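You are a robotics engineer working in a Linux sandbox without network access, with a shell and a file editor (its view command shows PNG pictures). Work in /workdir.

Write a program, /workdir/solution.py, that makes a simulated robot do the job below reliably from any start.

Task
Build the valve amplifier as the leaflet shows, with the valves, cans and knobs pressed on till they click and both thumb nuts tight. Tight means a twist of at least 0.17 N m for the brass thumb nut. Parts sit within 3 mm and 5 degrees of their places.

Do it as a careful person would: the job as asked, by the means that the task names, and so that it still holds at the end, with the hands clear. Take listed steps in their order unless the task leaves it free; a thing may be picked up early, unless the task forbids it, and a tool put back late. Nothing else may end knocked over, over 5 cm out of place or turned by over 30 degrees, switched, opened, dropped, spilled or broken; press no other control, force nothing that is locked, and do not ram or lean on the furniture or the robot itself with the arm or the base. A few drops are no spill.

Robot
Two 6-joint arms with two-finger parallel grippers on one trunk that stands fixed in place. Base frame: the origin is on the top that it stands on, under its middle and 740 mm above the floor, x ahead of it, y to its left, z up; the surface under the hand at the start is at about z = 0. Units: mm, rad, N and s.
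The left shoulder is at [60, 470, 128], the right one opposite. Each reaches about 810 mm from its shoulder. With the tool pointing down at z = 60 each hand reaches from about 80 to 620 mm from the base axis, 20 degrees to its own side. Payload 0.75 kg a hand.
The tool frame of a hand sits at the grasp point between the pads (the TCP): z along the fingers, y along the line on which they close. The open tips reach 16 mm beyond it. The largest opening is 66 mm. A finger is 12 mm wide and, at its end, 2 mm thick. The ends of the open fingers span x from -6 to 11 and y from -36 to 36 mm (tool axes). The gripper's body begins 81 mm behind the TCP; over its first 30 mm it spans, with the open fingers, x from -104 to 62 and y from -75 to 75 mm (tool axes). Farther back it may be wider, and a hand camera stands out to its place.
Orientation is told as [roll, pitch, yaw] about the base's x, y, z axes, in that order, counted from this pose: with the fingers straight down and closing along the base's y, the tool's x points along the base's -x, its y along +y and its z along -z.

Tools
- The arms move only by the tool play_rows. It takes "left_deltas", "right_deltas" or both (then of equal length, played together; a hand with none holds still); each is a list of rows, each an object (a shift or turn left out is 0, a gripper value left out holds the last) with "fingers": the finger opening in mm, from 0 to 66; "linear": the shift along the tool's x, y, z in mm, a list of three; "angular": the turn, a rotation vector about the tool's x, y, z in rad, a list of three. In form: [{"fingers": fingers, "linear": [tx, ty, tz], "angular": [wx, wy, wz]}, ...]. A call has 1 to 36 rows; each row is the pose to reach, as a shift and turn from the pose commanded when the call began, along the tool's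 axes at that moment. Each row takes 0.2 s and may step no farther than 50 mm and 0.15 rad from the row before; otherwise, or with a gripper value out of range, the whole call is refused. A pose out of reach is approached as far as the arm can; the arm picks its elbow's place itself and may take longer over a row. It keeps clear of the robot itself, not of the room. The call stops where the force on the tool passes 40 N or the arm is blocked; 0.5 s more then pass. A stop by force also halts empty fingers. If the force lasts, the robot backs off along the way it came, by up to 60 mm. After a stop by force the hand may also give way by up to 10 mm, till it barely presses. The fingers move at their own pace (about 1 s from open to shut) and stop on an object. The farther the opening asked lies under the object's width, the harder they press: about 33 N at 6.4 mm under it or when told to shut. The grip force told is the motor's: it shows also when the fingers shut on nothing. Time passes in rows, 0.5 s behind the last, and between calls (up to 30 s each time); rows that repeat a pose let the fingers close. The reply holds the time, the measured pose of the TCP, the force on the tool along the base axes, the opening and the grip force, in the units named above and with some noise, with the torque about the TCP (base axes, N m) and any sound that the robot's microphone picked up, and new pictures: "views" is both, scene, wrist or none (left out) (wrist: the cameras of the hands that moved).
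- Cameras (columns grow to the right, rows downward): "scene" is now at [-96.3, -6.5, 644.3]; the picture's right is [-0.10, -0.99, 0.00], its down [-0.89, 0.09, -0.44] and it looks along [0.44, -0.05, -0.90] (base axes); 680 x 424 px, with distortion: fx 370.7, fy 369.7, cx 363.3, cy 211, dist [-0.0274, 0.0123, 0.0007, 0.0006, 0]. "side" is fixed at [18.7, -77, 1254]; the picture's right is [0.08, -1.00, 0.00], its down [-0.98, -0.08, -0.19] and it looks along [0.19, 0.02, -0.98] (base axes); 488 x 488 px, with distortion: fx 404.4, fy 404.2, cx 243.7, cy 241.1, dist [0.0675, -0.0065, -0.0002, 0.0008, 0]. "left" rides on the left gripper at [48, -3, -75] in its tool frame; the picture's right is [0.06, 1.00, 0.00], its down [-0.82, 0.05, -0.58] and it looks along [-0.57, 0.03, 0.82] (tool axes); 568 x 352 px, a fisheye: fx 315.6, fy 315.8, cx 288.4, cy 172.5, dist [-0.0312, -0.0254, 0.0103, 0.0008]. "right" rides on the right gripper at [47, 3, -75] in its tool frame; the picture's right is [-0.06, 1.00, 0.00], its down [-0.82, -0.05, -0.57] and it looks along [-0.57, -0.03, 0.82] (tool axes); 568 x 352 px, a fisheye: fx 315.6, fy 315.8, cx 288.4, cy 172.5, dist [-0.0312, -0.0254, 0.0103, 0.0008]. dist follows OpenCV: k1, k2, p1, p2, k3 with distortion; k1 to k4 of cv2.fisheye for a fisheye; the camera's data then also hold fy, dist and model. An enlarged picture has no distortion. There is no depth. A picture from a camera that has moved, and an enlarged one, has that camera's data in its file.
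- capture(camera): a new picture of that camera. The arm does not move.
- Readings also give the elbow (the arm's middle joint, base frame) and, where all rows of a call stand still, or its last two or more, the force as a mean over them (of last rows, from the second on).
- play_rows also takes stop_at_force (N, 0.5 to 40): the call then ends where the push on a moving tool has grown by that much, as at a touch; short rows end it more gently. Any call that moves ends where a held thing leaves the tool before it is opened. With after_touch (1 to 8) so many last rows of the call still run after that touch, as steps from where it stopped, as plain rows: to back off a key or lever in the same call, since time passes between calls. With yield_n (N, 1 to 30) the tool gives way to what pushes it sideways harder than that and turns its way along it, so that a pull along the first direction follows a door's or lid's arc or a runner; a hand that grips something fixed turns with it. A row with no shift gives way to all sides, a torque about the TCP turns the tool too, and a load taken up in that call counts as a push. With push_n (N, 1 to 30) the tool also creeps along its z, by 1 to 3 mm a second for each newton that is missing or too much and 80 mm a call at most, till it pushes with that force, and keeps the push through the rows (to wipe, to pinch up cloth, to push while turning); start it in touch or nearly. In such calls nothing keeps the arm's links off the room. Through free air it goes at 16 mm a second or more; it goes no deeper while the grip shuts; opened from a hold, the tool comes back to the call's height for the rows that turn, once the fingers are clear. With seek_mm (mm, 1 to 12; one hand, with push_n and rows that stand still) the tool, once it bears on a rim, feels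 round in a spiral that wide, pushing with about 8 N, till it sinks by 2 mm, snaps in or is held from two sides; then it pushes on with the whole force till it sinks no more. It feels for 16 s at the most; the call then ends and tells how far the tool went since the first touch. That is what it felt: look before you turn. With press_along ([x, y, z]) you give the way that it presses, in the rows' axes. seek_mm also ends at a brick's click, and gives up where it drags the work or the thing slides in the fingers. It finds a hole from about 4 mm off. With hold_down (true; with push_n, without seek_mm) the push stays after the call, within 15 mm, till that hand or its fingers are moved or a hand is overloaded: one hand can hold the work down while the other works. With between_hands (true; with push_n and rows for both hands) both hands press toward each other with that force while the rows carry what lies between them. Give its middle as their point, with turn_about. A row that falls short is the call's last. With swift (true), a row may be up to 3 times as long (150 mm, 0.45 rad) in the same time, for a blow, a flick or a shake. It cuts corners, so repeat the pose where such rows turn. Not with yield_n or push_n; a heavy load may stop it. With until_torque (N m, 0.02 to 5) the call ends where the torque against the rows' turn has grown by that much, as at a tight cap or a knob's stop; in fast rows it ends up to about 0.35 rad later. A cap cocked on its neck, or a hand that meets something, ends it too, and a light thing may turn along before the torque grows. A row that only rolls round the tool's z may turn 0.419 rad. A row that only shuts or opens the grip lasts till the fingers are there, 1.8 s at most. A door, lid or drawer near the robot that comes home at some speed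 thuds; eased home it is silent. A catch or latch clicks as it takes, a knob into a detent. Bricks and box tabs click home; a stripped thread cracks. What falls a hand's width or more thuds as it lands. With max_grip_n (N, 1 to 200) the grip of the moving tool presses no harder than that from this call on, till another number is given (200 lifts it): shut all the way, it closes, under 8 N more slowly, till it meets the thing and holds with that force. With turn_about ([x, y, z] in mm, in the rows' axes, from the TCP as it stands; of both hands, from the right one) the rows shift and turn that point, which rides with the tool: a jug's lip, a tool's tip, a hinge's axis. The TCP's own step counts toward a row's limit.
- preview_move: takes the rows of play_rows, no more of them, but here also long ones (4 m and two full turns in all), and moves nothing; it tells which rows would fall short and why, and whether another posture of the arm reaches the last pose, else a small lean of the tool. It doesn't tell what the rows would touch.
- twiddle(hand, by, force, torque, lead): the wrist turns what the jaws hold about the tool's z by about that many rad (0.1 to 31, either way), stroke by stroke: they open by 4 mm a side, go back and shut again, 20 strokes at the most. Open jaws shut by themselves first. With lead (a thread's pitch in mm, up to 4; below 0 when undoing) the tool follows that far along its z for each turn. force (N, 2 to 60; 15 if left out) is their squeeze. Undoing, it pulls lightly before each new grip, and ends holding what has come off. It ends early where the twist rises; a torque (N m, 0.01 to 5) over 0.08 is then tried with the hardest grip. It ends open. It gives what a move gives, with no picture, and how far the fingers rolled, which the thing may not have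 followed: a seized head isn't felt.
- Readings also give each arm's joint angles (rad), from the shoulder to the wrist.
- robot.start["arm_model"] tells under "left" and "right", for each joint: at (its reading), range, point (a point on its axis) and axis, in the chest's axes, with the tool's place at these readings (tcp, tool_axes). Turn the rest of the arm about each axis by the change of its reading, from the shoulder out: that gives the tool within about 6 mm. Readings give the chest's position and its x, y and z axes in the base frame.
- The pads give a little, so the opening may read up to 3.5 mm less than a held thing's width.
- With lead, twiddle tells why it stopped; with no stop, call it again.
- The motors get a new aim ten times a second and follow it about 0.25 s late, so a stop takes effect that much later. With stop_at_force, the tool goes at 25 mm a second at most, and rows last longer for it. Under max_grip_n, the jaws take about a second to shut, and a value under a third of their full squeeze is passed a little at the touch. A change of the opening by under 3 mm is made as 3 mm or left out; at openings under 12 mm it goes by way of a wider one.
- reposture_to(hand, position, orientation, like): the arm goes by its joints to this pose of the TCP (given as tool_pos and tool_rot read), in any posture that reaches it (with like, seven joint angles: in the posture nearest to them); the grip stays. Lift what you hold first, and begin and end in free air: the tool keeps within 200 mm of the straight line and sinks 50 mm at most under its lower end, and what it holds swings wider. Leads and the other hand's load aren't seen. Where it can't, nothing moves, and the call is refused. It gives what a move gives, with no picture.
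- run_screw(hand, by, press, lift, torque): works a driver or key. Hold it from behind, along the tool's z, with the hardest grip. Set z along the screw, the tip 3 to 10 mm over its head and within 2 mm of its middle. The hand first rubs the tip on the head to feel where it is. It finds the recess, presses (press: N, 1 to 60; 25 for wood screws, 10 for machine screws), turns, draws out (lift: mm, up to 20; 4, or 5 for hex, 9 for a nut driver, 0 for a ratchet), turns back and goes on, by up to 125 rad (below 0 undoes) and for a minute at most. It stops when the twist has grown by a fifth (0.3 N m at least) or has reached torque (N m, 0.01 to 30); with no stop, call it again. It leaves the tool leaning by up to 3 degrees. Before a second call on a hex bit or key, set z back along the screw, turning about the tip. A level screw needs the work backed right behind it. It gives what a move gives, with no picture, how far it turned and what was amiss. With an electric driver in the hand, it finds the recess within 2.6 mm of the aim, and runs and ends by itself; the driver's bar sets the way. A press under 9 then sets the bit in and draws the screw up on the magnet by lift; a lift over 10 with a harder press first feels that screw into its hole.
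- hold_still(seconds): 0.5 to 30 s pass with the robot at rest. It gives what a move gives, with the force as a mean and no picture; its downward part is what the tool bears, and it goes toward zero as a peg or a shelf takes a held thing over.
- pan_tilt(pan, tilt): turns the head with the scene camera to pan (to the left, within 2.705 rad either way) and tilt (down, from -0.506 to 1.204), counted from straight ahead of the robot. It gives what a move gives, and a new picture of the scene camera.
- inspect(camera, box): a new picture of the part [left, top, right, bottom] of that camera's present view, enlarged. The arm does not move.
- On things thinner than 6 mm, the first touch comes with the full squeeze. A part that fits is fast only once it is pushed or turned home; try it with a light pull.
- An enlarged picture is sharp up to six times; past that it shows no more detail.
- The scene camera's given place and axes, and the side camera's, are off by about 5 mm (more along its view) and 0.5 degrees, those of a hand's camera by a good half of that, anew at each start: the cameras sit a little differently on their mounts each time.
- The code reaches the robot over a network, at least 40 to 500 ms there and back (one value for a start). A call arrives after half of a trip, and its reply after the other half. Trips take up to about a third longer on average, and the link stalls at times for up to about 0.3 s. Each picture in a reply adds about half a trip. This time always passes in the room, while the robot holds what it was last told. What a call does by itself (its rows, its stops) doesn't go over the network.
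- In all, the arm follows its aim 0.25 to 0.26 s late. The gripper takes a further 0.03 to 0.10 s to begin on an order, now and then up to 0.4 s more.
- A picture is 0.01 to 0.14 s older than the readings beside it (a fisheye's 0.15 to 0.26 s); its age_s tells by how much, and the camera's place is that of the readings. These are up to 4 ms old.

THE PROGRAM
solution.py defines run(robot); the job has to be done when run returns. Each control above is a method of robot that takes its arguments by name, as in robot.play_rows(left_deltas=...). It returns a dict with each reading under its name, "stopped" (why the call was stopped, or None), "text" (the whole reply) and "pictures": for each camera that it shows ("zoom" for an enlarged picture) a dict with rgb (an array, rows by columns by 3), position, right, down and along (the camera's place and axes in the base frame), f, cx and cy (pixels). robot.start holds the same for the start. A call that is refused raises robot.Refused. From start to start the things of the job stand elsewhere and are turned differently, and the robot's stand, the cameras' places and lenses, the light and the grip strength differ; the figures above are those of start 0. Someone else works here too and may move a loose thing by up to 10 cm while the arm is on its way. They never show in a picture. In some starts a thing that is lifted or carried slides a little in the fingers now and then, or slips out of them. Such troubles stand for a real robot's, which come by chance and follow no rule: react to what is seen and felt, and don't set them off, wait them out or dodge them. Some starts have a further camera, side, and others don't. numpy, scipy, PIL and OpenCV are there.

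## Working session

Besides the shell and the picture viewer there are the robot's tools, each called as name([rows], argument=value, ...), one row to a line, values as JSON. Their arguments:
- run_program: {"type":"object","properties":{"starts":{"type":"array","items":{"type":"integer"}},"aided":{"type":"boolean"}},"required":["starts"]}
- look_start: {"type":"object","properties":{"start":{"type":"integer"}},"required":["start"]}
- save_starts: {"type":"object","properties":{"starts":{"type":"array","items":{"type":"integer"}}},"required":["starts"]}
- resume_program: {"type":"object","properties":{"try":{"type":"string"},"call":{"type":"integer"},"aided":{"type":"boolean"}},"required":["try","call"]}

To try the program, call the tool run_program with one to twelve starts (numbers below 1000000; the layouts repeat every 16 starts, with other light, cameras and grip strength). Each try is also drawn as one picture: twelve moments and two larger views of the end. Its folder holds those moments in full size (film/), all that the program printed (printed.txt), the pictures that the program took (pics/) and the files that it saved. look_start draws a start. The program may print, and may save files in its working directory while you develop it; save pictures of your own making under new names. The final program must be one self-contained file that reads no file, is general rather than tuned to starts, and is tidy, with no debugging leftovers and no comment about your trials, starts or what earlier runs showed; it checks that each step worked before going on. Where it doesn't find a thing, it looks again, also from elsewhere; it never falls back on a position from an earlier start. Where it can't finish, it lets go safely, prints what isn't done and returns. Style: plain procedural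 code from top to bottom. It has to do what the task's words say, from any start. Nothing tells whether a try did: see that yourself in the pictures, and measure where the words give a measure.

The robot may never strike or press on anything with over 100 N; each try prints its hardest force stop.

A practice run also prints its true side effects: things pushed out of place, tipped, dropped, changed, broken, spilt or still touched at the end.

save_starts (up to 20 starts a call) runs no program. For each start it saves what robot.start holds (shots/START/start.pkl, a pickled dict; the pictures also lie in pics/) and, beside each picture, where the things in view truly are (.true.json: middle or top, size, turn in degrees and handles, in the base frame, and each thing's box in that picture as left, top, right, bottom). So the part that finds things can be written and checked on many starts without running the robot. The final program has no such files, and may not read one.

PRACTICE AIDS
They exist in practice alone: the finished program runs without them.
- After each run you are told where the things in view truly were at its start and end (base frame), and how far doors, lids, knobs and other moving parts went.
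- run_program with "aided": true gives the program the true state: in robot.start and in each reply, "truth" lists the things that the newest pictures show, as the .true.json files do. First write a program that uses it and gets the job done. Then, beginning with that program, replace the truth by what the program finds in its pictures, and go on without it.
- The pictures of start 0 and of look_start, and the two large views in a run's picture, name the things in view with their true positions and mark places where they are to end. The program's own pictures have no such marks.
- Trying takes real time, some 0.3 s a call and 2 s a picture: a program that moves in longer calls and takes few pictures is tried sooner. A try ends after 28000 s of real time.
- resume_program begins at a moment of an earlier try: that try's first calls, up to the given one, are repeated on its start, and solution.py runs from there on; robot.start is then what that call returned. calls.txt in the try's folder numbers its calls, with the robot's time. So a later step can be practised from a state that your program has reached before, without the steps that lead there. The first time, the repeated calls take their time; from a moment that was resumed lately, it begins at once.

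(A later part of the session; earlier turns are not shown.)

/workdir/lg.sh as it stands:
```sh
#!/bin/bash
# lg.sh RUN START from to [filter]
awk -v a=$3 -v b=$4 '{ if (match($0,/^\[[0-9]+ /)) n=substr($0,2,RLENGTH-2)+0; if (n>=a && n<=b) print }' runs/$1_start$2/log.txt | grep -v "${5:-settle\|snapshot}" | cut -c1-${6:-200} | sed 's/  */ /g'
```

```bash
cd /workdir && ./lg.sh 028 0 60 260 "settle\|snapshot\|travel" 220 | head -70; ls runs/028_start0/seen | head -40
```

```text
[62 102s] leaflet 0.85 [540. -80.] -0.00
[62 102s] survey [('output tr', [507, -390, 25], 0.69), ('output tr', [617, -508, 25], 0.64), ('rectifier', [203, 147, 16], 0.36), ('capacitor', [446, 77, 15], 0.57), ('capacitor', [460, 302, 15], 0.53), ('power val', [3
[62 102s] ===== 0 output transformer
[68 144s] examined output transformer 0.59 5 [ 506.46 -389.91 25.26] [-0.58 0.29 0.26] [-0. 0.01 1. ]
[70 144s] grip right to fit it 42.00 lean 0.00 0.01 room 54.00 17.00 17.00 cost 0.00 reach 0.70 0
[76 158s] last look 0.60 [-0.05 0.08 0.06]
[79 163s] reached [-1.37 -0.32 0.16] True
[80 165s] closed right 45.90 [ 1.63 1.49 40.23]
[81 167s] turn 18.25 11.41 0.86 [ 0.71 0.26 1.72 -0.06 1.19 0.7 ]
[84 171s] held right [0.39 0.53] [-1.16 -0.39 -0.6 0.01 0.01 -0. ] [0.46, 0.47, 0.47, 0.47, 0.48]
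[89 183s] lowered [-0.59 0.02 0.31] stopped in row 3 ( [-2.4, -2.2, -1.1]
[90 185s] pushed [] [-0.48 0.21 0.42] None [-0.4, -0.1, -1.2] 45.90 0
[100 203s] examined output transformer 0.54 5 [ 366.15 -212.7 70.12] [ 0.88 -0.31 0.12] [ 0.01 -0.01 -1. ]
[100 203s] PRINT Trouble: the output transformer does not sit fast in its place
[100 203s] TROUBLE the output transformer does not sit fast in its place 
[112 212s] survey [('output tr', [617, -508, 25], 0.63), ('output tr', [400, -229, 25], 0.35), ('rectifier', [202, 148, 16], 0.45), ('capacitor', [446, 77, 15], 0.58), ('capacitor', [460, 302, 15], 0.52), ('power val', [
[118 256s] examined output transformer 0.49 5 [ 615. -507.31 25.98] [-1.8 0.81 0.97] [-0.01 0.01 -1. ]
[124 273s] examined output transformer 0.28 17 [ 368.77 -214.29 68.52] [-31.04 14.83 43.52] [-1. -0.05 0.02]
[127 305s] search [ 365.27 -212.39 45. ] 0 [([366.0, -213.0, 70.0], 0.61), ([318.0, -106.0, 79.0], 0.28)]
[133 344s] examined output transformer 0.55 5 [ 365.66 -212.74 69.68] [-0.45 0.01 -0.31] [-0. 0.01 -1. ]
[139 356s] examined output transformer 0.55 5 [ 365.64 -212.72 69.54] [-0.02 0.01 -0.14] [-0. 0.02 -1. ]
[141 356s] grip right to move it 17.97 lean 2.35 0.81 room 14.00 14.00 14.12 cost 48.85 reach 0.63 1093
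[147 369s] last look 0.41 [-0.14 0.03 -0.02]
[150 375s] reached [-1.52 -0.51 -0.98] True
[151 376s] closed right 51.80 [-17.11 0.76 -7.16]
[156 378s] set down right [ 475. -445. 25.] [ 0. -0. -1.] -41.23 [-0.35 0.62 -0.7 ]
[163 393s] held right [0.48 0.61] [-0.35 -1.2 -0.62 0. 0.03 0.01] [0.54, 0.54, 0.54, 0.54, 0.54]
[172 413s] examined output transformer 0.61 5 [ 476.59 -445.3 25.47] [ 0.32 -0.55 -0.02] [-0. -0.01 -1. ]
[174 413s] grip right to move it 17.97 lean 2.35 0.80 room 13.43 13.43 15.13 cost 48.80 reach 0.73 0
[178 424s] last look 0.48 [ 0.13 0.01 -0.25]
[181 429s] reached [-1.22 0.53 0.13] True
[182 431s] closed right 51.80 [-16.65 -0.44 -8.19]
[187 433s] set down right [ 455. -375. 25.] [-0. -0. -1.] -34.17 [ 0. 0.71 -0.7 ]
[194 452s] held right [0.41 0.57] [-0.55 0.1 0.41 -0. -0. 0. ] [0.49, 0.49, 0.49, 0.49, 0.48]
[203 472s] examined output transformer 0.63 5 [ 454.47 -373.41 25.39] [-0.41 0.91 0.29] [ 0. -0.01 -1. ]
[205 472s] grip right to move it 20.78 lean 2.35 0.78 room 12.17 12.17 15.00 cost 48.71 reach 0.73 105
[211 489s] last look 0.60 [-0.17 0.11 0.19]
[214 494s] reached [-0.83 0.2 0.53] True
[215 496s] closed right 51.80 [-16.9 0.08 -12.71]
[220 498s] set down right [ 295. -325. 25.] [ 0. 0. -1.] -44.68 [ 0.71 -0. -0.7 ]
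[227 516s] held right [0.75 0.64] [0.82 0.69 0.24 0. 0.01 0. ] [0.7, 0.7, 0.69, 0.7, 0.7]
[237 538s] examined output transformer 0.54 5 [ 297.22 -321.23 25.04] [2.68 3.09 0.83] [-0. 0. 1.]
[239 538s] grip right to fit it 42.00 lean 0.00 0.01 room 18.01 17.87 17.87 cost 0.00 reach 0.61 277
[245 552s] last look 0.56 [ 0.06 -0.14 0.21]
[248 558s] reached [-1.24 0.31 0.47] True
[249 559s] closed right 45.90 [ 0.84 0.29 41.04]
[250 561s] turn 17.42 11.26 0.85 [ 0.72 0.26 1.72 -0.06 1.19 0.7 ]
[253 566s] held right [0.45 0.51] [-0.65 0.67 -0.12 0.01 0.01 -0. ] [0.48, 0.48, 0.48, 0.48, 0.48]
[258 577s] lowered [-0.3 0.71 0.11] stopped in row 3 ( [0.4, -1.0, -3.9]
[259 580s] pushed [] [-0.32 0.73 0.13] None [-0.6, -1.2, -2.7] 45.90 0
0068_examine.pkl
0068_examine0.jpg
0068_examine1.jpg
0076_last.pkl
0076_last0.jpg
0084_held.pkl
0084_held0.jpg
0084_held1.jpg
0100_examine.pkl
0100_examine0.jpg
0100_examine1.jpg
0118_examine.pkl
0118_examine0.jpg
0118_examine1.jpg
0124_examine.pkl
0124_examine0.jpg
0124_examine1.jpg
0127_search.pkl
0127_search0.jpg
0133_examine.pkl
0133_examine0.jpg
0133_examine1.jpg
0139_examine.pkl
0139_examine0.jpg
0139_examine1.jpg
0147_last.pkl
0147_last0.jpg
0163_held.pkl
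0163_held0.jpg
0163_held1.jpg
0172_examine.pkl
0172_examine0.jpg
0172_examine1.jpg
0178_last.pkl
0178_last0.jpg
0194_held.pkl
0194_held0.jpg
0194_held1.jpg
0203_examine.pkl
0203_examine0.jpg
```

```bash
cd /workdir && d=runs/028_start0/seen; python3 sh.py 300 5 $d/0068_examine*.jpg $d/0100_examine*.jpg $d/0118_examine*.jpg $d/0172_examine*.jpg $d/0237_examine*.jpg; cat sh.py
```

```text
"""sh.py size cols files...: contact sheet"""
import sys,cv2,numpy as np,os
if os.path.exists('/workdir/v/a.png'): os.remove('/workdir/v/a.png')
size,cols=int(sys.argv[1]),int(sys.argv[2]); ims=[]
for f in sys.argv[3:]:
    im=cv2.imread(f); k=size/max(im.shape[:2]); im=cv2.resize(im,None,fx=k,fy=k,interpolation=cv2.INTER_AREA); ims.append(im)
H=max(i.shape[0] for i in ims); ims=[cv2.copyMakeBorder(i,0,H-i.shape[0],0,size-i.shape[1],0) for i in ims]
while len(ims)%cols: ims.append(ims[0]*0)
cv2.imwrite('/workdir/v/a.png',np.vstack([np.hstack(ims[i:i+cols]) for i in range(0,len(ims),cols)]))
```

View /workdir/v/a.png

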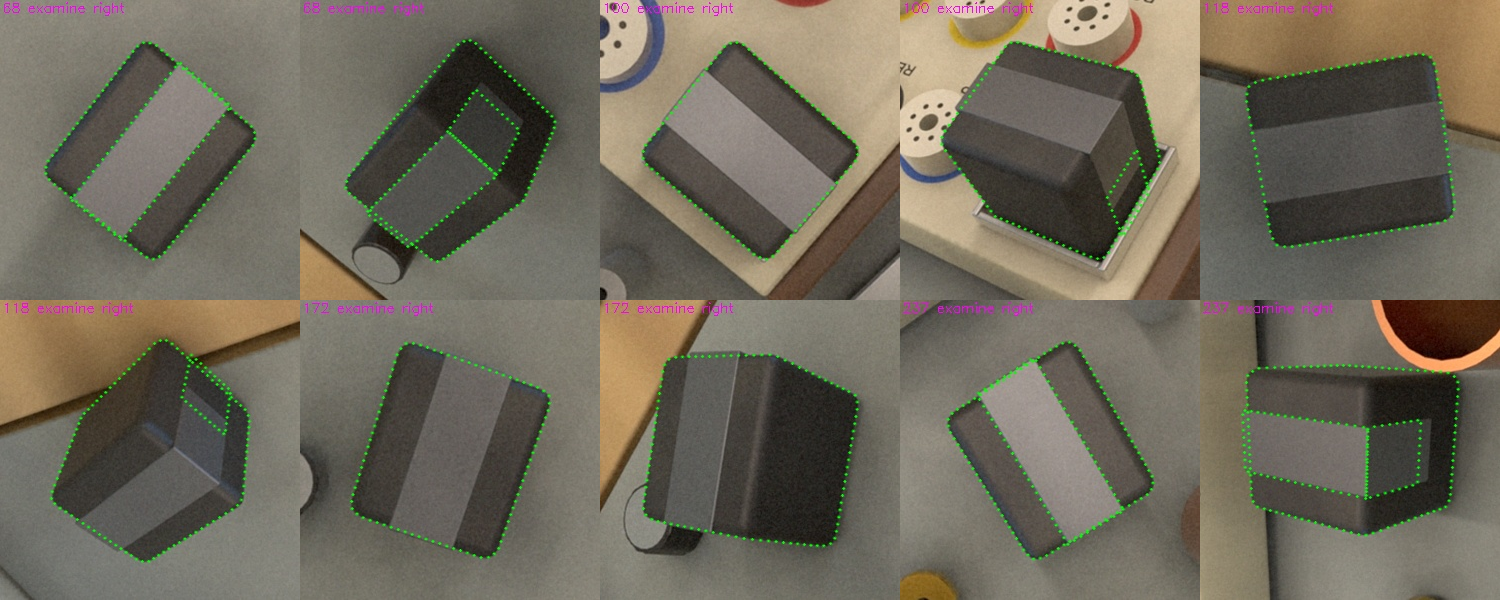

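```bash
cd /workdir && ./lg.sh 028 0 590 700 "settle\|snapshot\|travel" 200 | head -30; ./lg.sh 028 0 790 900 "settle\|snapshot\|travel" 200 | head -30; ./lg.sh 028 0 1500 1560 "settle\|snapshot\|travel" 200 | head -30
```

```text
[595 1272s] last look 0.45 [ 0.25 -0.08 0.59]
[598 1278s] reached [ 3.17 -3.29 -0.08] True
[599 1279s] reached [ 3.75 -0.95 3.07] True
[600 1281s] reached [1.99 0.96 3.38] True
[601 1282s] closed left 29.60 [18.93 -1.08 6.81]
[602 1284s] meeting 650 [366.68 -26.43 103.59] [-0.11 -0.83 -0.54] [ 0.3 0.48 -0.82] gap 26.31 room 32.91 0.33 1.21
[609 1298s] held left [0.35 0.53] [-0.61 0.69 1.2 0. -0. 0. ] [0.44, 0.45, 0.45, 0.46, 0.33]
[616 1312s] PRINT Trouble: the power valve has slid in the left hand
[616 1312s] TROUBLE the power valve has slid in the left hand 
[619 1320s] meeting 586 [362.6 6.43 97.69] [-0.45 -0.8 -0.39] [ 0.32 0.25 -0.91] gap 23.56 room 29.99 0.47 1.50
[626 1331s] held left [0.38 0.55] [-0.1 0.72 0.39 0. -0. -0. ] [0.46, 0.46, 0.45, 0.45, 0.32]
[633 1346s] PRINT Trouble: the power valve has slid in the left hand
[633 1346s] TROUBLE the power valve has slid in the left hand 
[640 1354s] set down left [165. 210. 15.48] [1. 0. 0.] 67.00 [-0.01 -0. -1. ]
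[647 1372s] held left [0.45 0.23] [ 1.54 -0.77 -1.62 0. 0. -0. ] [0.34, 0.34, 0.27, 0.34, 0.34]
[656 1396s] examined power valve 0.46 5 [163.88 207.77 13.75] [ 0.43 -1.5 -3.27] [ 1. -0.01 -0.04]
[658 1396s] grip left to hand it over 21.00 lean 1.57 0.04 room 49.05 17.00 17.00 cost 1.28 reach 0.56 0
[663 1410s] last look 0.56 [-0.08 -0.14 0.2 ]
[666 1415s] reached [-2.8 0.03 -0.2 ] True
[667 1417s] closed left 29.20 [-18.17 0.33 9.24]
[668 1419s] meeting 638 [343.88 179.39 101.96] [-0.34 -0.63 -0.69] [ 0.18 0.68 -0.71] gap 26.36 room 29.90 0.40 1.02
[676 1437s] held left [0.51 0.42] [ 2.03 0.32 0.07 -0. 0.01 -0.01] [0.47, 0.46, 0.39, 0.46, 0.36]
[683 1452s] right sees 0.42 [-0.5 -1.84 1.69 0. -0.01 -0. ]
[689 1465s] reached [-1.61 -2.8 0.23] True
[690 1466s] reached [ 0.75 -0.13 0.13] True
[691 1467s] closed right 28.10 [ 0.05 0.9 76.04]
[694 1474s] turn 26.63 14.31 0.70 [ 0.89 0.29 1.54 -0.06 1.34 1.21]
[697 1478s] held right [0.4 0.56] [-0.19 0.22 2.46 0. 0.02 0. ] [0.48, 0.47, 0.48, 0.48, 0.43]
[790 1682s] lowered [-0.41 0.07 0.1 ] stopped in row 3 ( [-0.6, -0.7, 4.9]
[791 1685s] pushed [] [-1.37 -0.02 0.06] None [0.0, -1.0, 6.4] 28.10 0
[792 1688s] pressed 18 11.60 0 None
[793 1690s] pressed 25 18.50 0 None
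[794 1693s] pressed 31 22.90 0 None
[804 1711s] examined power valve 0.52 5 [ 155.83 -152.01 92.15] [0.32 0.27 1.15] [ 0. -0. 1.]
[804 1711s] seat power valve [-0.21 -0.29 1.15] [-0. 0. 1.] 0.05
[809 1730s] pressed 18 9.40 0 None
[810 1732s] pressed 25 17.20 0 None
[811 1735s] pressed 31 25.30 0 None
[821 1753s] examined power valve 0.54 5 [ 155.96 -152.56 92.28] [ 0.13 -0.56 0.13] [-0. 0. 1.]
[821 1753s] seat power valve [-0.45 0.42 1.28] [ 0. -0. 1.] 0.10
[821 1753s] PRINT Trouble: the power valve does not sit fast in its place
[821 1753s] TROUBLE the power valve does not sit fast in its place 
[833 1764s] survey [('power val', [175, -163, 45], 0.34), ('input val', [217, 3, 14], 0.55), ('input val', [136, 103, 14], 0.53), ('valve shi', [190, -415, 33], 0.7), ('valve shi', [345, -379, 33], 0.
[839 1797s] examined power valve 0.45 17 [ 155.31 -152.32 91.54] [-19.4 10.68 47.04] [-0. -0. 1.]
[845 1824s] examined power valve 0.50 5 [ 155.67 -152.2 92.09] [0.36 0.12 0.55] [-0. 0. 1.]
[847 1824s] grip right to fit it 77.00 lean 0.00 0.00 room 27.73 27.73 32.79 cost 0.00 reach 0.75 999
[853 1838s] last look 0.48 [-0.08 -0.05 -0.16]
[856 1843s] reached [ 0.16 0.31 -0.43] True
[857 1845s] closed right 28.50 [-0.56 0.15 76.84]
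[858 1847s] turn 24.05 1.47 0.79 [ 1.28 -0. 1.93 -0.06 1.24 -0.76]
[861 1848s] held right [0.44 0.55] [ 0.03 -0.13 -0.51 -0. -0.01 -0. ] [0.5, 0.5, 0.46, 0.31, 0.32]
[866 1861s] lowered [-0.65 -0.07 1.55] stopped in row 3 ( [0.2, -0.5, 4.5]
[867 1863s] pushed [] [-0.95 1.03 1.61] None [-1.1, -2.5, 3.8] 28.50 0
[868 1866s] pressed 18 14.20 0 None
[869 1868s] pressed 25 19.90 0 None
[870 1871s] pressed 31 23.10 0 None
[880 1890s] examined power valve 0.53 5 [ 155.8 -152.28 92.72] [ 0.29 -0. 1.72] [0. 0.01 1. ]
[880 1890s] seat power valve [-0.19 0.28 1.72] [-0. -0.01 1. ] 0.39
[1500 3263s] lowered [ 0.98 -2.19 12.72] stopped in row 2 ( [-2.3, -2.1, -1.2]
[1501 3265s] pushed [] [-0.57 0.2 12.56] None [-1.0, -2.2, 4.8] 26.60 0
[1502 3275s] pushed ['seek_mm'] [0.3 2.48 0.94] stopped in row 8 ( [-1.7, -1.0, 7.0] 26.60 0
[1503 3277s] pressed 18 11.00 0 None
[1504 3280s] pressed 25 20.50 0 None
[1505 3283s] pressed 31 25.00 0 None
[1515 3302s] examined input valve 0.54 5 [ 213.27 -150.3 82.47] [-0.19 -0.49 1.47] [0. 0.01 1. ]
[1515 3302s] seat input valve [0.33 0.74 1.47] [-0. -0.01 1. ] 0.03
[1520 3318s] pressed 18 6.80 0 None
[1521 3321s] pressed 25 16.50 0 None
[1522 3324s] pressed 31 24.60 0 None
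[1532 3342s] examined input valve 0.52 5 [ 213.85 -149.56 82.36] [ 0.58 0.74 -0.11] [ 0.01 -0. 1. ]
[1532 3342s] seat input valve [-0.15 -0.39 1.36] [-0.01 0. 1. ] 0.11
[1532 3342s] PRINT Trouble: the input valve does not sit fast in its place
[1532 3342s] TROUBLE the input valve does not sit fast in its place 
[1545 3352s] survey [('input val', [237, -161, 35], 0.36), ('valve shi', [190, -415, 33], 0.69), ('valve shi', [345, -379, 33], 0.59), ('guard spa', [359, -290, 26], 0.62), ('guard spa', [312, -481, 2
[1551 3398s] examined input valve 0.37 17 [ 213.75 -151.54 80.53] [-23.23 8.99 46.03] [ 0.01 -0.01 1. ]
[1557 3439s] examined input valve 0.45 5 [ 214.04 -149.98 82.24] [0.29 1.55 1.71] [ 0.01 -0.01 1. ]
[1559 3439s] grip right to fit it 57.00 lean 0.00 0.01 room 11.34 11.34 17.93 cost 0.00 reach 0.29 1995
```

```bash
cd /workdir && awk '$1>=789 && $1<=796 || $1>=806 && $1<=812 || $1>=866 && $1<=872' runs/028_start0/acts.txt | cut -c1-260 | sed 's/press_along.*]}//'; ./lg.sh 028 0 881 1000 "settle\|snapshot\|travel\|examined\|grip\|last\|reached" 200 | head -30; grep -h "pressed" runs/028_*/log.txt | awk '{print $4, ($6>0)}' | sort | uniq -c
```

```text
789 play_rows {'right_deltas': 6} t=1680.2 p=[166.4, -151.7, 146.9] F=[0.8, 1.0, 1.3] w=28.1 g=32.2 stop=None 
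790 play_rows {'right_deltas': 3, 'stop_at_force': 10} t=1682.3 p=[166.3, -151.1, 125.6] F=[-0.6, -0.7, 4.9] w=28.1 g=32.7 stop=stopped in row 3 (right hand): the force on the tool changed by as much as  
791 play_rows {'right_deltas': 8, 'push_n': 8, ' t=1684.7 p=[166.4, -150.8, 125.5] F=[0.0, -1.0, 6.4] w=28.1 g=32.7 stop=None 
792 play_rows {'right_deltas': 10} t=1687.5 p=[166.5, -150.8, 125.5] F=[-0.4, -0.9, 6.5] w=28.1 g=32.8 stop=None 
793 play_rows {'right_deltas': 10} t=1690.2 p=[166.4, -150.8, 125.5] F=[-0.4, -0.5, 8.1] w=28.1 g=32.2 stop=None 
794 play_rows {'right_deltas': 10} t=1693.0 p=[166.4, -150.9, 125.5] F=[-1.0, 0.2, 8.4] w=28.1 g=32.6 stop=None 
795 play_rows {'right_deltas': 8, 'push_n': 1.5, ' t=1695.4 p=[166.3, -151.2, 125.5] F=[0.2, 0.7, 4.3] w=28.1 g=32.9 stop=None 
796 play_rows {'right_deltas': 1, 'fingers': 40.1} t=1696.5 p=[166.3, -151.3, 125.4] F=[0.2, 1.0, 1.2] w=40.3 g=0.1 stop=None 
806 play_rows {'right_deltas': 6} t=1722.4 p=[166.9, -151.8, 171.3] F=[0.9, -0.3, 2.2] w=6.7 g=0.0 stop=None 
807 play_rows {'right_deltas': 3, 'stop_at_force': 8} t=1724.5 p=[166.9, -150.2, 151.9] F=[-0.5, 0.2, 5.8] w=6.7 g=0.1 stop=stopped in row 3 (right hand): the force on the tool changed by as much as  
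808 play_rows {'right_deltas': 8, 'push_n': 8, ' t=1726.8 p=[167.3, -148.8, 152.0] F=[-0.2, 0.1, 8.6] w=6.7 g=0.0 stop=None 
809 play_rows {'right_deltas': 10} t=1729.6 p=[166.9, -150.6, 152.0] F=[0.2, 0.6, 7.8] w=6.7 g=0.7 stop=None 
810 play_rows {'right_deltas': 10} t=1732.4 p=[166.8, -150.8, 152.1] F=[0.2, -0.7, 5.7] w=6.7 g=0.4 stop=None 
811 play_rows {'right_deltas': 10} t=1735.1 p=[166.9, -150.3, 151.9] F=[-0.1, 0.6, 10.7] w=6.7 g=0.3 stop=None 
812 play_rows {'right_deltas': 8, 'push_n': 1.5, ' t=1737.5 p=[166.7, -151.0, 152.2] F=[-0.7, -1.1, 0.8] w=6.7 g=0.0 stop=None 
866 play_rows {'right_deltas': 3, 'stop_at_force': 10} t=1860.6 p=[166.2, -151.6, 124.1] F=[0.2, -0.5, 4.5] w=28.5 g=32.6 stop=stopped in row 3 (right hand): the force on the tool changed by as much as  
867 play_rows {'right_deltas': 8, 'push_n': 8, ' t=1863.0 p=[166.1, -151.1, 124.1] F=[-1.1, -2.5, 3.8] w=28.5 g=32.9 stop=None 
868 play_rows {'right_deltas': 10} t=1865.8 p=[166.1, -151.2, 124.1] F=[0.2, 1.2, 5.1] w=28.5 g=33.6 stop=None 
869 play_rows {'right_deltas': 10} t=1868.5 p=[166.1, -151.2, 124.0] F=[-0.5, -0.6, 7.9] w=28.5 g=32.7 stop=None 
870 play_rows {'right_deltas': 10} t=1871.3 p=[166.1, -151.2, 124.0] F=[-0.6, -0.5, 8.4] w=28.5 g=32.9 stop=None 
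871 play_rows {'right_deltas': 8, 'push_n': 1.5, ' t=1873.7 p=[166.2, -151.3, 124.1] F=[0.2, -0.7, 4.9] w=28.5 g=32.9 stop=None 
872 play_rows {'right_deltas': 1, 'fingers': 40.5} t=1874.9 p=[166.6, -151.3, 123.9] F=[0.2, 0.5, 1.4] w=40.3 g=0.1 stop=None 
[888 1911s] pressed 18 8.60 0 None
[889 1914s] pressed 25 15.20 0 None
[890 1916s] pressed 31 21.80 0 None
[900 1934s] seat power valve [-0.13 0.15 1.33] [-0.01 -0. 1. ] 0.35
[900 1934s] PRINT Trouble: the power valve does not sit fast in its place
[900 1934s] TROUBLE the power valve does not sit fast in its place 
[913 1948s] survey [('power val', [175, -163, 45], 0.36), ('input val', [217, 3, 14], 0.54), ('input val', [136, 103, 14], 0.53), ('valve shi', [190, -415, 33], 0.69), ('valve shi', [345, -379, 33], 0
[937 2030s] closed right 28.10 [-0.5 -0.49 75.81]
[938 2032s] turn 26.41 -0.13 0.80 [ 1.28 0. 1.93 -0.06 1.23 -1.8 ]
[941 2034s] held right [0.41 0.52] [ 0. 0.39 0.42 0. -0. -0. ] [0.47, 0.47, 0.34, 0.43, 0.46]
[946 2047s] lowered [-0.1 0.09 0.76] stopped in row 3 ( [-0.2, -1.6, 4.5]
[947 2050s] pushed [] [-0.09 0.07 0.77] None [-1.1, -2.3, 7.0] 28.10 0
[948 2052s] pressed 18 11.00 0 None
[949 2055s] pressed 25 24.70 0 None
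[950 2058s] pressed 31 26.10 0 None
[960 2076s] seat power valve [-0.17 -0.13 1.5 ] [-0. 0. 1.] -0.23
[967 2094s] pressed 18 8.70 0 None
[968 2097s] pressed 25 15.80 0 None
[969 2100s] pressed 31 22.30 0 None
[979 2118s] seat power valve [-0.13 -0.16 1.34] [-0.01 0. 1. ] -0.04
[979 2118s] PRINT Trouble: the power valve does not sit fast in its place
[979 2118s] TROUBLE the power valve does not sit fast in its place 
[992 2132s] survey [('power val', [174, -163, 45], 0.37), ('input val', [217, 3, 14], 0.55), ('input val', [136, 103, 14], 0.53), ('valve shi', [190, -415, 33], 0.7), ('valve shi', [345, -379, 33], 0.
     72 18 0
      2 18 1
     55 25 0
     17 25 1
     24 31 0
     31 31 1
```

```bash
cd /workdir && for s in 0 2 3 5 6 7; do echo "== $s"; grep -h "=====\|pressed\|pushed" runs/028_start$s/log.txt | awk '/=====/{printf "\n%s %s:",$5,$6} /pushed/{ if (match($0,/\[ *-?[0-9.]+ +-?[0-9.]+ +-?[0-9.]+ *\]/)) o=substr($0,RSTART,RLENGTH); c=$NF} /pressed/{ if ($4==18) printf " %s", o; printf " %s%s",$4,($6>0?"*":"")} ' | grep "\[" | sed 's/  */ /g'; done
```

```text
== 0
rectifier valve: [-0.03 0.05 0.45] 18 25 31 [-0.03 0.05 0.45] 18 25 31*
capacitor can: [ 0.36 -0.46 0.5 ] 18 25*
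capacitor can: [ 0.08 -0.06 0.33] 18 25 31*
power valve: [-0.55 -0.01 1.23] 18 25 31 [-0.55 -0.01 1.23] 18 25 31*
power valve: [-1.37 -0.02 0.06] 18 25 31 [-1.37 -0.02 0.06] 18 25 31 [-0.95 1.03 1.61] 18 25 31 [-0.95 1.03 1.61] 18 25 31 [-0.09 0.07 0.77] 18 25 31 [-0.09 0.07 0.77] 18 25 31 [-0.58 1.03 1.04] 18 25 31 [-0.58 1.03 1.04] 18 25 31 [-0.45 1.2 1.42] 18 25 31*
input valve: [ 0.89 -0.51 2.23] 18 25 31*
input valve: [0.3 2.48 0.94] 18 25 31 [0.3 2.48 0.94] 18 25 31 [-0.23 -0.33 0.41] 18 25 31*
knob : [-0.39 -0.44 1.93] 18 25*
== 2
rectifier valve: [-0.49 0.86 0.94] 18 25 31*
capacitor can: [-0.32 -0.51 -0.41] 18 25*
capacitor can: [-0.28 -0.23 0.5 ] 18*
power valve: [0.01 0.42 1.02] 18 25 31*
power valve: [-0.7 0.96 -0.34] 18 25*
input valve: [-0.39 -0.5 0.86] 18 25 31*
input valve: [-0.85 0.85 0.28] 18 25*
knob : [-0.05 0.29 2.69] 18 25 31*
== 3
rectifier valve: [-0.37 0.69 0.57] 18 25*
capacitor can: [-0.06 0.01 0.86] 18 25 31*
capacitor can: [-0.39 -1.19 0.96] 18 25*
power valve: [-0.31 -0.82 0.95] 18 25 31*
power valve: [0.38 0.24 0.39] 18 25 31*
input valve: [0.03 0.06 0.64] 18 25 31*
input valve: [-0.51 0.23 0.92] 18 25 31*
knob : [-0.03 -0.24 2.25] 18*
knob : [-0.33 -0.16 2.1 ] 18 25 31*
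== 5
rectifier valve: [-1.97 -2.36 1.34] 18 25*
capacitor can: [-0.51 -1.24 0.51] 18 25*
capacitor can: [-0.75 -1.1 0.39] 18 25*
power valve: [-0.13 0.31 1.43] 18 25 31 [-0.13 0.31 1.43] 18 25 31 [ 0.59 -0.25 1.42] 18 25 31*
power valve: [-0.08 0.75 0.48] 18 25 31 [-0.08 0.75 0.48] 18 25 31 [-0.51 0.4 1.48] 18 25 31*
input valve: [0.66 0.68 1. ] 18 25 31*
input valve: [-0.4 -0.79 1.05] 18 25 31*
knob : [-1. 0.34 2.35] 18 25*
== 6
rectifier valve: [0.16 1.22 0.64] 18 25*
capacitor can: [ 0.93 -1.53 -0.75] 18 25*
capacitor can: [ 0.21 -0.41 1.25] 18 25*
power valve: [-0.33 0.26 1.16] 18 25 31*
power valve: [-0.57 0.57 0.31] 18 25 31 [-0.57 0.57 0.31] 18 25 31 [0.11 0.54 0.64] 18 25 31*
input valve: [ 0.32 -1.12 1.17] 18 25*
input valve: [ 0.04 -0.28 1.29] 18 25 31 [ 0.04 -0.28 1.29] 18 25 31*
knob : [0.59 0.71 4.51] 18 25 31 [0.59 0.71 4.51] 18 25 31*
== 7
rectifier valve: [0.02 0.99 1.07] 18 25 31*
capacitor can: [-0.96 -0.77 0.54] 18 25*
capacitor can: [-0.55 -0.26 0.49] 18 25 31*
power valve: [0.53 0.7 0.39] 18 25 31 [0.53 0.7 0.39] 18 25 31*
power valve: [-0.62 0.55 0.16] 18 25 31*
input valve: [-0.09 0.07 -1.71] 18 25 31 [-0.09 0.07 -1.71] 18 25 31*
input valve: [-1.25 0.23 0.69] 18 25 31 [-1.25 0.23 0.69] 18 25 31*
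```

```bash
cd /workdir && sed -n 40,110p src_v4/70_seat.py; grep -h "snap" runs/024_*/acts.txt | sed 's/.*push_n.: \([0-9.]*\).*F=\(\[[^]]*\]\).*/\1/' | cut -c1-40 | sort | uniq -c; for r in 025 026 027; do cat runs/${r}_start0/log.txt | cut -c1-200 | head -30; done
```

```text
def hover(hand, kind, seat):
    """Bring the held part just over its seat; gives the pose that it is to have there."""
    held, lift = S.arms[hand].held, entry_depth(kind, seat) + 8
    for _ in range(4):
        place, before = best_turn(hand, seat), held.pose
        travel(hand, motors_for(hand, shift(z=lift + 12) @ place @ inverse(held.pose)))
        measure_held(hand, [SCENE])
        if length(apply(held.pose, part_points(kind)) - apply(before, part_points(kind))).max() < 4 + 0.02 * kind.half.max():
            settle(hand, shift(z=lift) @ place @ inverse(held.pose))
            return place
    raise Trouble(f"the {kind.name} keeps sliding in the fingers")


def push(hand, force, rolls=np.zeros(8), **options):
    """Press straight down, rolling the tool to and fro by these angles."""
    down = inverse(tool_now(hand))[:3, :3] @ UNDER
    rows = S.arms[hand].aim @ np.array([from_vector([0, 0, 0, *(angle * down)]) for angle in rolls])
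    play(hand, rows, push_n=force, press_along=down.tolist(), **options)
    note("pushed", force, options, np.ptp(rolls), (inverse(S.place) @ tool_now(hand) @ S.arms[hand].held.pose)[:3, 3] if S.arms[hand].held else tool_now(hand)[:3, 3], str(S.now["stopped"])[:18], S.now[hand + "_contact_force"], opening(hand), S.clicks)  # dev


def ease_off(hand):
    push(hand, 1.5)


def work_in(hand, kind, place):
    """Lower the held part into its seat, feeling for the way where it catches. Tells whether it went in."""
    left_over = 8 if kind is NUT else 6 if clicks_home(kind) else 3
    S.place = place  # dev
    slide(hand, shift(z=left_over - 6) @ place @ inverse(S.arms[hand].held.pose), stop_at_force=10)
    note("lowered", (inverse(place) @ tool_now(hand) @ S.arms[hand].held.pose)[:3, 3], str(S.now["stopped"])[:18], S.now[hand + "_contact_force"])  # dev
    wiggle = np.sin(around(12) * 2) * (0.08 if kind.is_round else 0.025)
    for way in ({}, {"seek_mm": 3}, {"rolls": np.tile(wiggle, 2)}, {"seek_mm": 5}):
        push(hand, 8, **way)
        check_grip(hand)
        if height_over(hand, place) < left_over:
            return True
    return False


def roll(hand, by, step, **options):
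    """Turn the last joint alone."""
    arm = S.arms[hand]
    arm.goal = arm.goal + by * np.eye(6)[5]
    return play(hand, arm.aim @ turn(Z, np.linspace(0, by, int(abs(by) / step) + 2)[1:]), **options)


def twist(hand):
    return -np.dot(S.now[hand + "_wrist_torque"], tool_now(hand)[:3, 2]) - WRIST_FRICTION


def tighten(hand):
    """Turn on in short steps for as long as the nut resists; gives the greatest steady twist that it bore."""
    twists, best = [], 0.0
    while best < 1.5 * TIGHT and (len(twists) < 6 or len(twists) < 26 and np.mean(twists[-6:]) > 0.07):
        roll(hand, 0.05, 0.03)
        twists.append(twist(hand))
        best = np.convolve(twists, np.ones(3) / 3).max()
    note("tighten", best, np.array(twists), opening(hand))  # dev
    return best


def grip_nut(hand, seat):
    """Take the nut on its stud anew, with the wrist wound back for a stroke."""
    set_fingers(hand, NUT.width + 12)
    reset_aim(hand)
    roll(hand, STROKE_START - S.arms[hand].goal[5], 0.4)
    pose = S.chassis @ seat @ shift(z=NUT.grip + 2) @ DOWN
    settle(hand, pose @ turn(Z, STROKE_START - motors_for(hand, pose)[5]), within=1.5)
     36 28
      2 8
[62 100s]   travel right [ 247.3  -106.37   88.5 ] ways 1 lack 0 [54.   13.64]
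[64 111s]    settle right [ 0.17  1.11 -1.15] [ 1.09 -2.48 -0.43 -4.43  6.66  2.47]
[65 112s]    settle right [-0.15  0.58  1.14] [-3.1  -0.82  5.41  4.91 -6.31 -5.76]
[66 114s]    settle right [-0.28 -1.59 -0.31] [ 1.17  3.51 -6.45 -0.11  1.77  4.07]
[67 116s]    settle right [-0.37 -0.09  0.23] [ 0.4   1.89 -2.04 -2.52  1.56 -4.75]
[62 100s]   travel right [ 247.3  -106.37   88.5 ] ways 1 lack 0 [54.   13.64]
[64 111s]    settle right [-0.27  1.   -0.06] [-0.63 -0.2   0.05 -2.33  3.82  1.04]
[65 113s]    settle right [-0.05  0.67  0.34] [-3.04 -2.76  5.43  5.04 -5.17 -1.8 ]
[66 115s]    settle right [ 0.16 -1.27 -0.77] [ 3.75  1.27 -4.75 -4.65  2.05 -1.58]
[67 117s]    settle right [-0.28 -0.3   0.11] [-0.2   2.32 -3.14 -0.18  2.47  0.68]
[91 154s]   travel right [ 232.93 -468.8   306.01] ways 1 lack 0 [37.1 54. ]
[92 158s]   travel right [ 240.88 -109.6    87.81] ways 1 lack 0 [54.   23.72]
[94 164s]    settle right [-0.47  0.07 -0.25] [-0.57 -1.    0.83 -1.52 -1.92 -4.64]
[118 202s]   travel right [ 232.93 -468.8   306.01] ways 1 lack 0 [35.55 54.  ]
[119 206s]   travel left [ 236.76 -104.5    91.67] ways 1 lack 0 [54.   21.66]
[121 214s]    settle left [ 2.01  0.89 -2.03] [-4.13 -1.35 -4.41  1.65  5.44 -2.45]
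[122 216s]    settle left [-1.45  1.03 -3.06] [ 3.52 -3.35 -2.04 -6.74 -4.05  4.79]
[123 218s]    settle left [ 0.12 -0.38  2.1 ] [ 0.22  3.37 -0.05 -0.65  1.33  1.02]
[124 220s]    settle left [ 0.2   0.89 -0.22] [-0.46  3.85 -8.07 -1.27  5.83  2.67]
[148 258s]   travel left [224.26 466.01 302.7 ] ways 1 lack 0 [35.66 54.  ]
[62 100s]   travel right [ 247.54 -106.36   88.5 ] ways 1 lack 0 [54.   13.65]
[64 111s]    settle right [ 0.18  0.29 -0.6 ] [ 0.18 -2.04  0.9  -0.23  0.8   0.69]
[65 112s]    settle right [-0.12  0.88  0.82] [-1.1   1.01  1.44 -0.26  1.09 -1.6 ]
[66 114s]    settle right [-0.32 -1.1  -0.41] [ 0.62  1.97 -4.49 -0.26  1.09 -0.87]
[67 116s]    settle right [ 0.09  0.29 -0.39] [-0.02 -0.49 -0.69 -0.23  2.73 -1.6 ]
[69 120s] right 0 0 [-0.2, -2.6, 7.1] [0. 0. 0.] dq [ 2.58 -3.27 -1.11] tau [ 2.77  1.08 -0.5 ]
[70 123s] right 0 8 [1.8, -1.6, 14.5] [-0.02 -0.01  0.08] dq [15.83  5.28 -1.8 ] tau [ 5.82  3.51 -0.29]
[71 125s] right 0 16 [1.7, 4.1, 26.9] [-0.  -0.1  0.1] dq [29.26 13.32 -1.96] tau [11.01  8.24  0.44]
[72 127s] right 0 24 [2.1, 4.4, 35.0] [ 0.01 -0.1   0.11] dq [43.57 19.95  0.29] tau [14.35 10.52  0.49]
[73 130s] right 0 28 [2.9, 2.6, 33.9] [ 0.01 -0.2   0.21] dq [50.55 23.9  -0.03] tau [13.98  9.98  0.41]
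[74 132s] right 0 0 [-0.6, -3.7, 5.5] [-0.01 -0.02 -0.01] dq [ 3.72 -5.08  1.46] tau [ 2.05  0.28 -0.71]
[75 134s]   travel right [ 232.93 -468.8   306.01] ways 1 lack 0 [36.99 54.  ]
[76 138s]   travel right [ 245.13 -110.04   87.62] ways 1 lack 0 [54.   23.47]
[78 144s]    settle right [-0.55  0.58  1.03] [-1.71  1.52  1.62 -0.35 -1.94  0.55]
[79 146s]    settle right [0.68 0.19 0.13] [ 1.83 -1.44  2.6  -1.7  -1.8   4.94]
[80 148s]    settle right [-1.34 -0.23 -0.59] [-2.77  0.94 -3.37  0.31  1.58 -1.06]
[81 150s]    settle right [ 0.19 -0.8  -0.58] [ 2.27 -0.47 -0.93 -3.01 -1.5  -1.38]
[83 153s] right 0.30 0 [-2.1, -3.6, 14.8] [0.02 0.09 0.01] dq [ 5.2   3.8  -7.71] tau [ 5.52  2.83 -0.21]
[84 156s] right 0.30 8 [-1.7, -2.5, 22.9] [ 0.05 -0.04  0.02] dq [20.25  9.89  2.46] tau [8.88 5.72 0.47]
[85 158s] right 0.30 16 [0.3, -0.6, 31.9] [ 0.04 -0.06  0.11] dq [34.33 18.16  9.31] tau [12.68  9.38  1.43]
[86 160s] right 0.30 24 [1.1, 0.7, 39.4] [ 0.12 -0.15  0.16] dq [48.54 26.02 16.74] tau [15.91 12.32  2.24]
[87 162s] right 0.30 28 [-1.6, -2.5, 6.2] [ 0.02  0.04 -0.04] dq [54.31 31.18 19.43] tau [ 2.36  0.89 -0.17]
[89 164s]   travel right [ 232.93 -468.8   306.01] ways 1 lack 0 [38.33 54.  ]
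[90 168s]   travel left [ 234.49 -104.58   91.66] ways 1 lack 0 [54.   21.87]
[92 176s]    settle left [-0.17  0.2  -4.22] [ 1.21 -5.84 -2.91 -4.16  4.38  2.83]
[93 179s]    settle left [ 1.48 -1.04 -0.09] [-3.33 -7.85 14.59  5.71 -9.98 -5.42]
[94 180s]    settle left [-1.77  1.31 -2.31] [  2.74   4.51 -15.93  -2.5   11.06   3.35]
[95 182s]    settle left [ 1.45  0.86 -0.83] [-2.34 -0.87 -0.63 -1.61 -0.78 -3.9 ]
[97 186s] left 0.40 0 [0.1, 0.6, 9.2] [-0.  0. -0.] dq [ -8.42   7.31 -10.37] tau [5.3  3.04 0.43]
[98 188s] left 0.40 8 [2.4, -3.2, 16.0] [0.11 0.11 0.01] dq [12.13 15.76 -0.8 ] tau [9.7  6.72 1.79]
```

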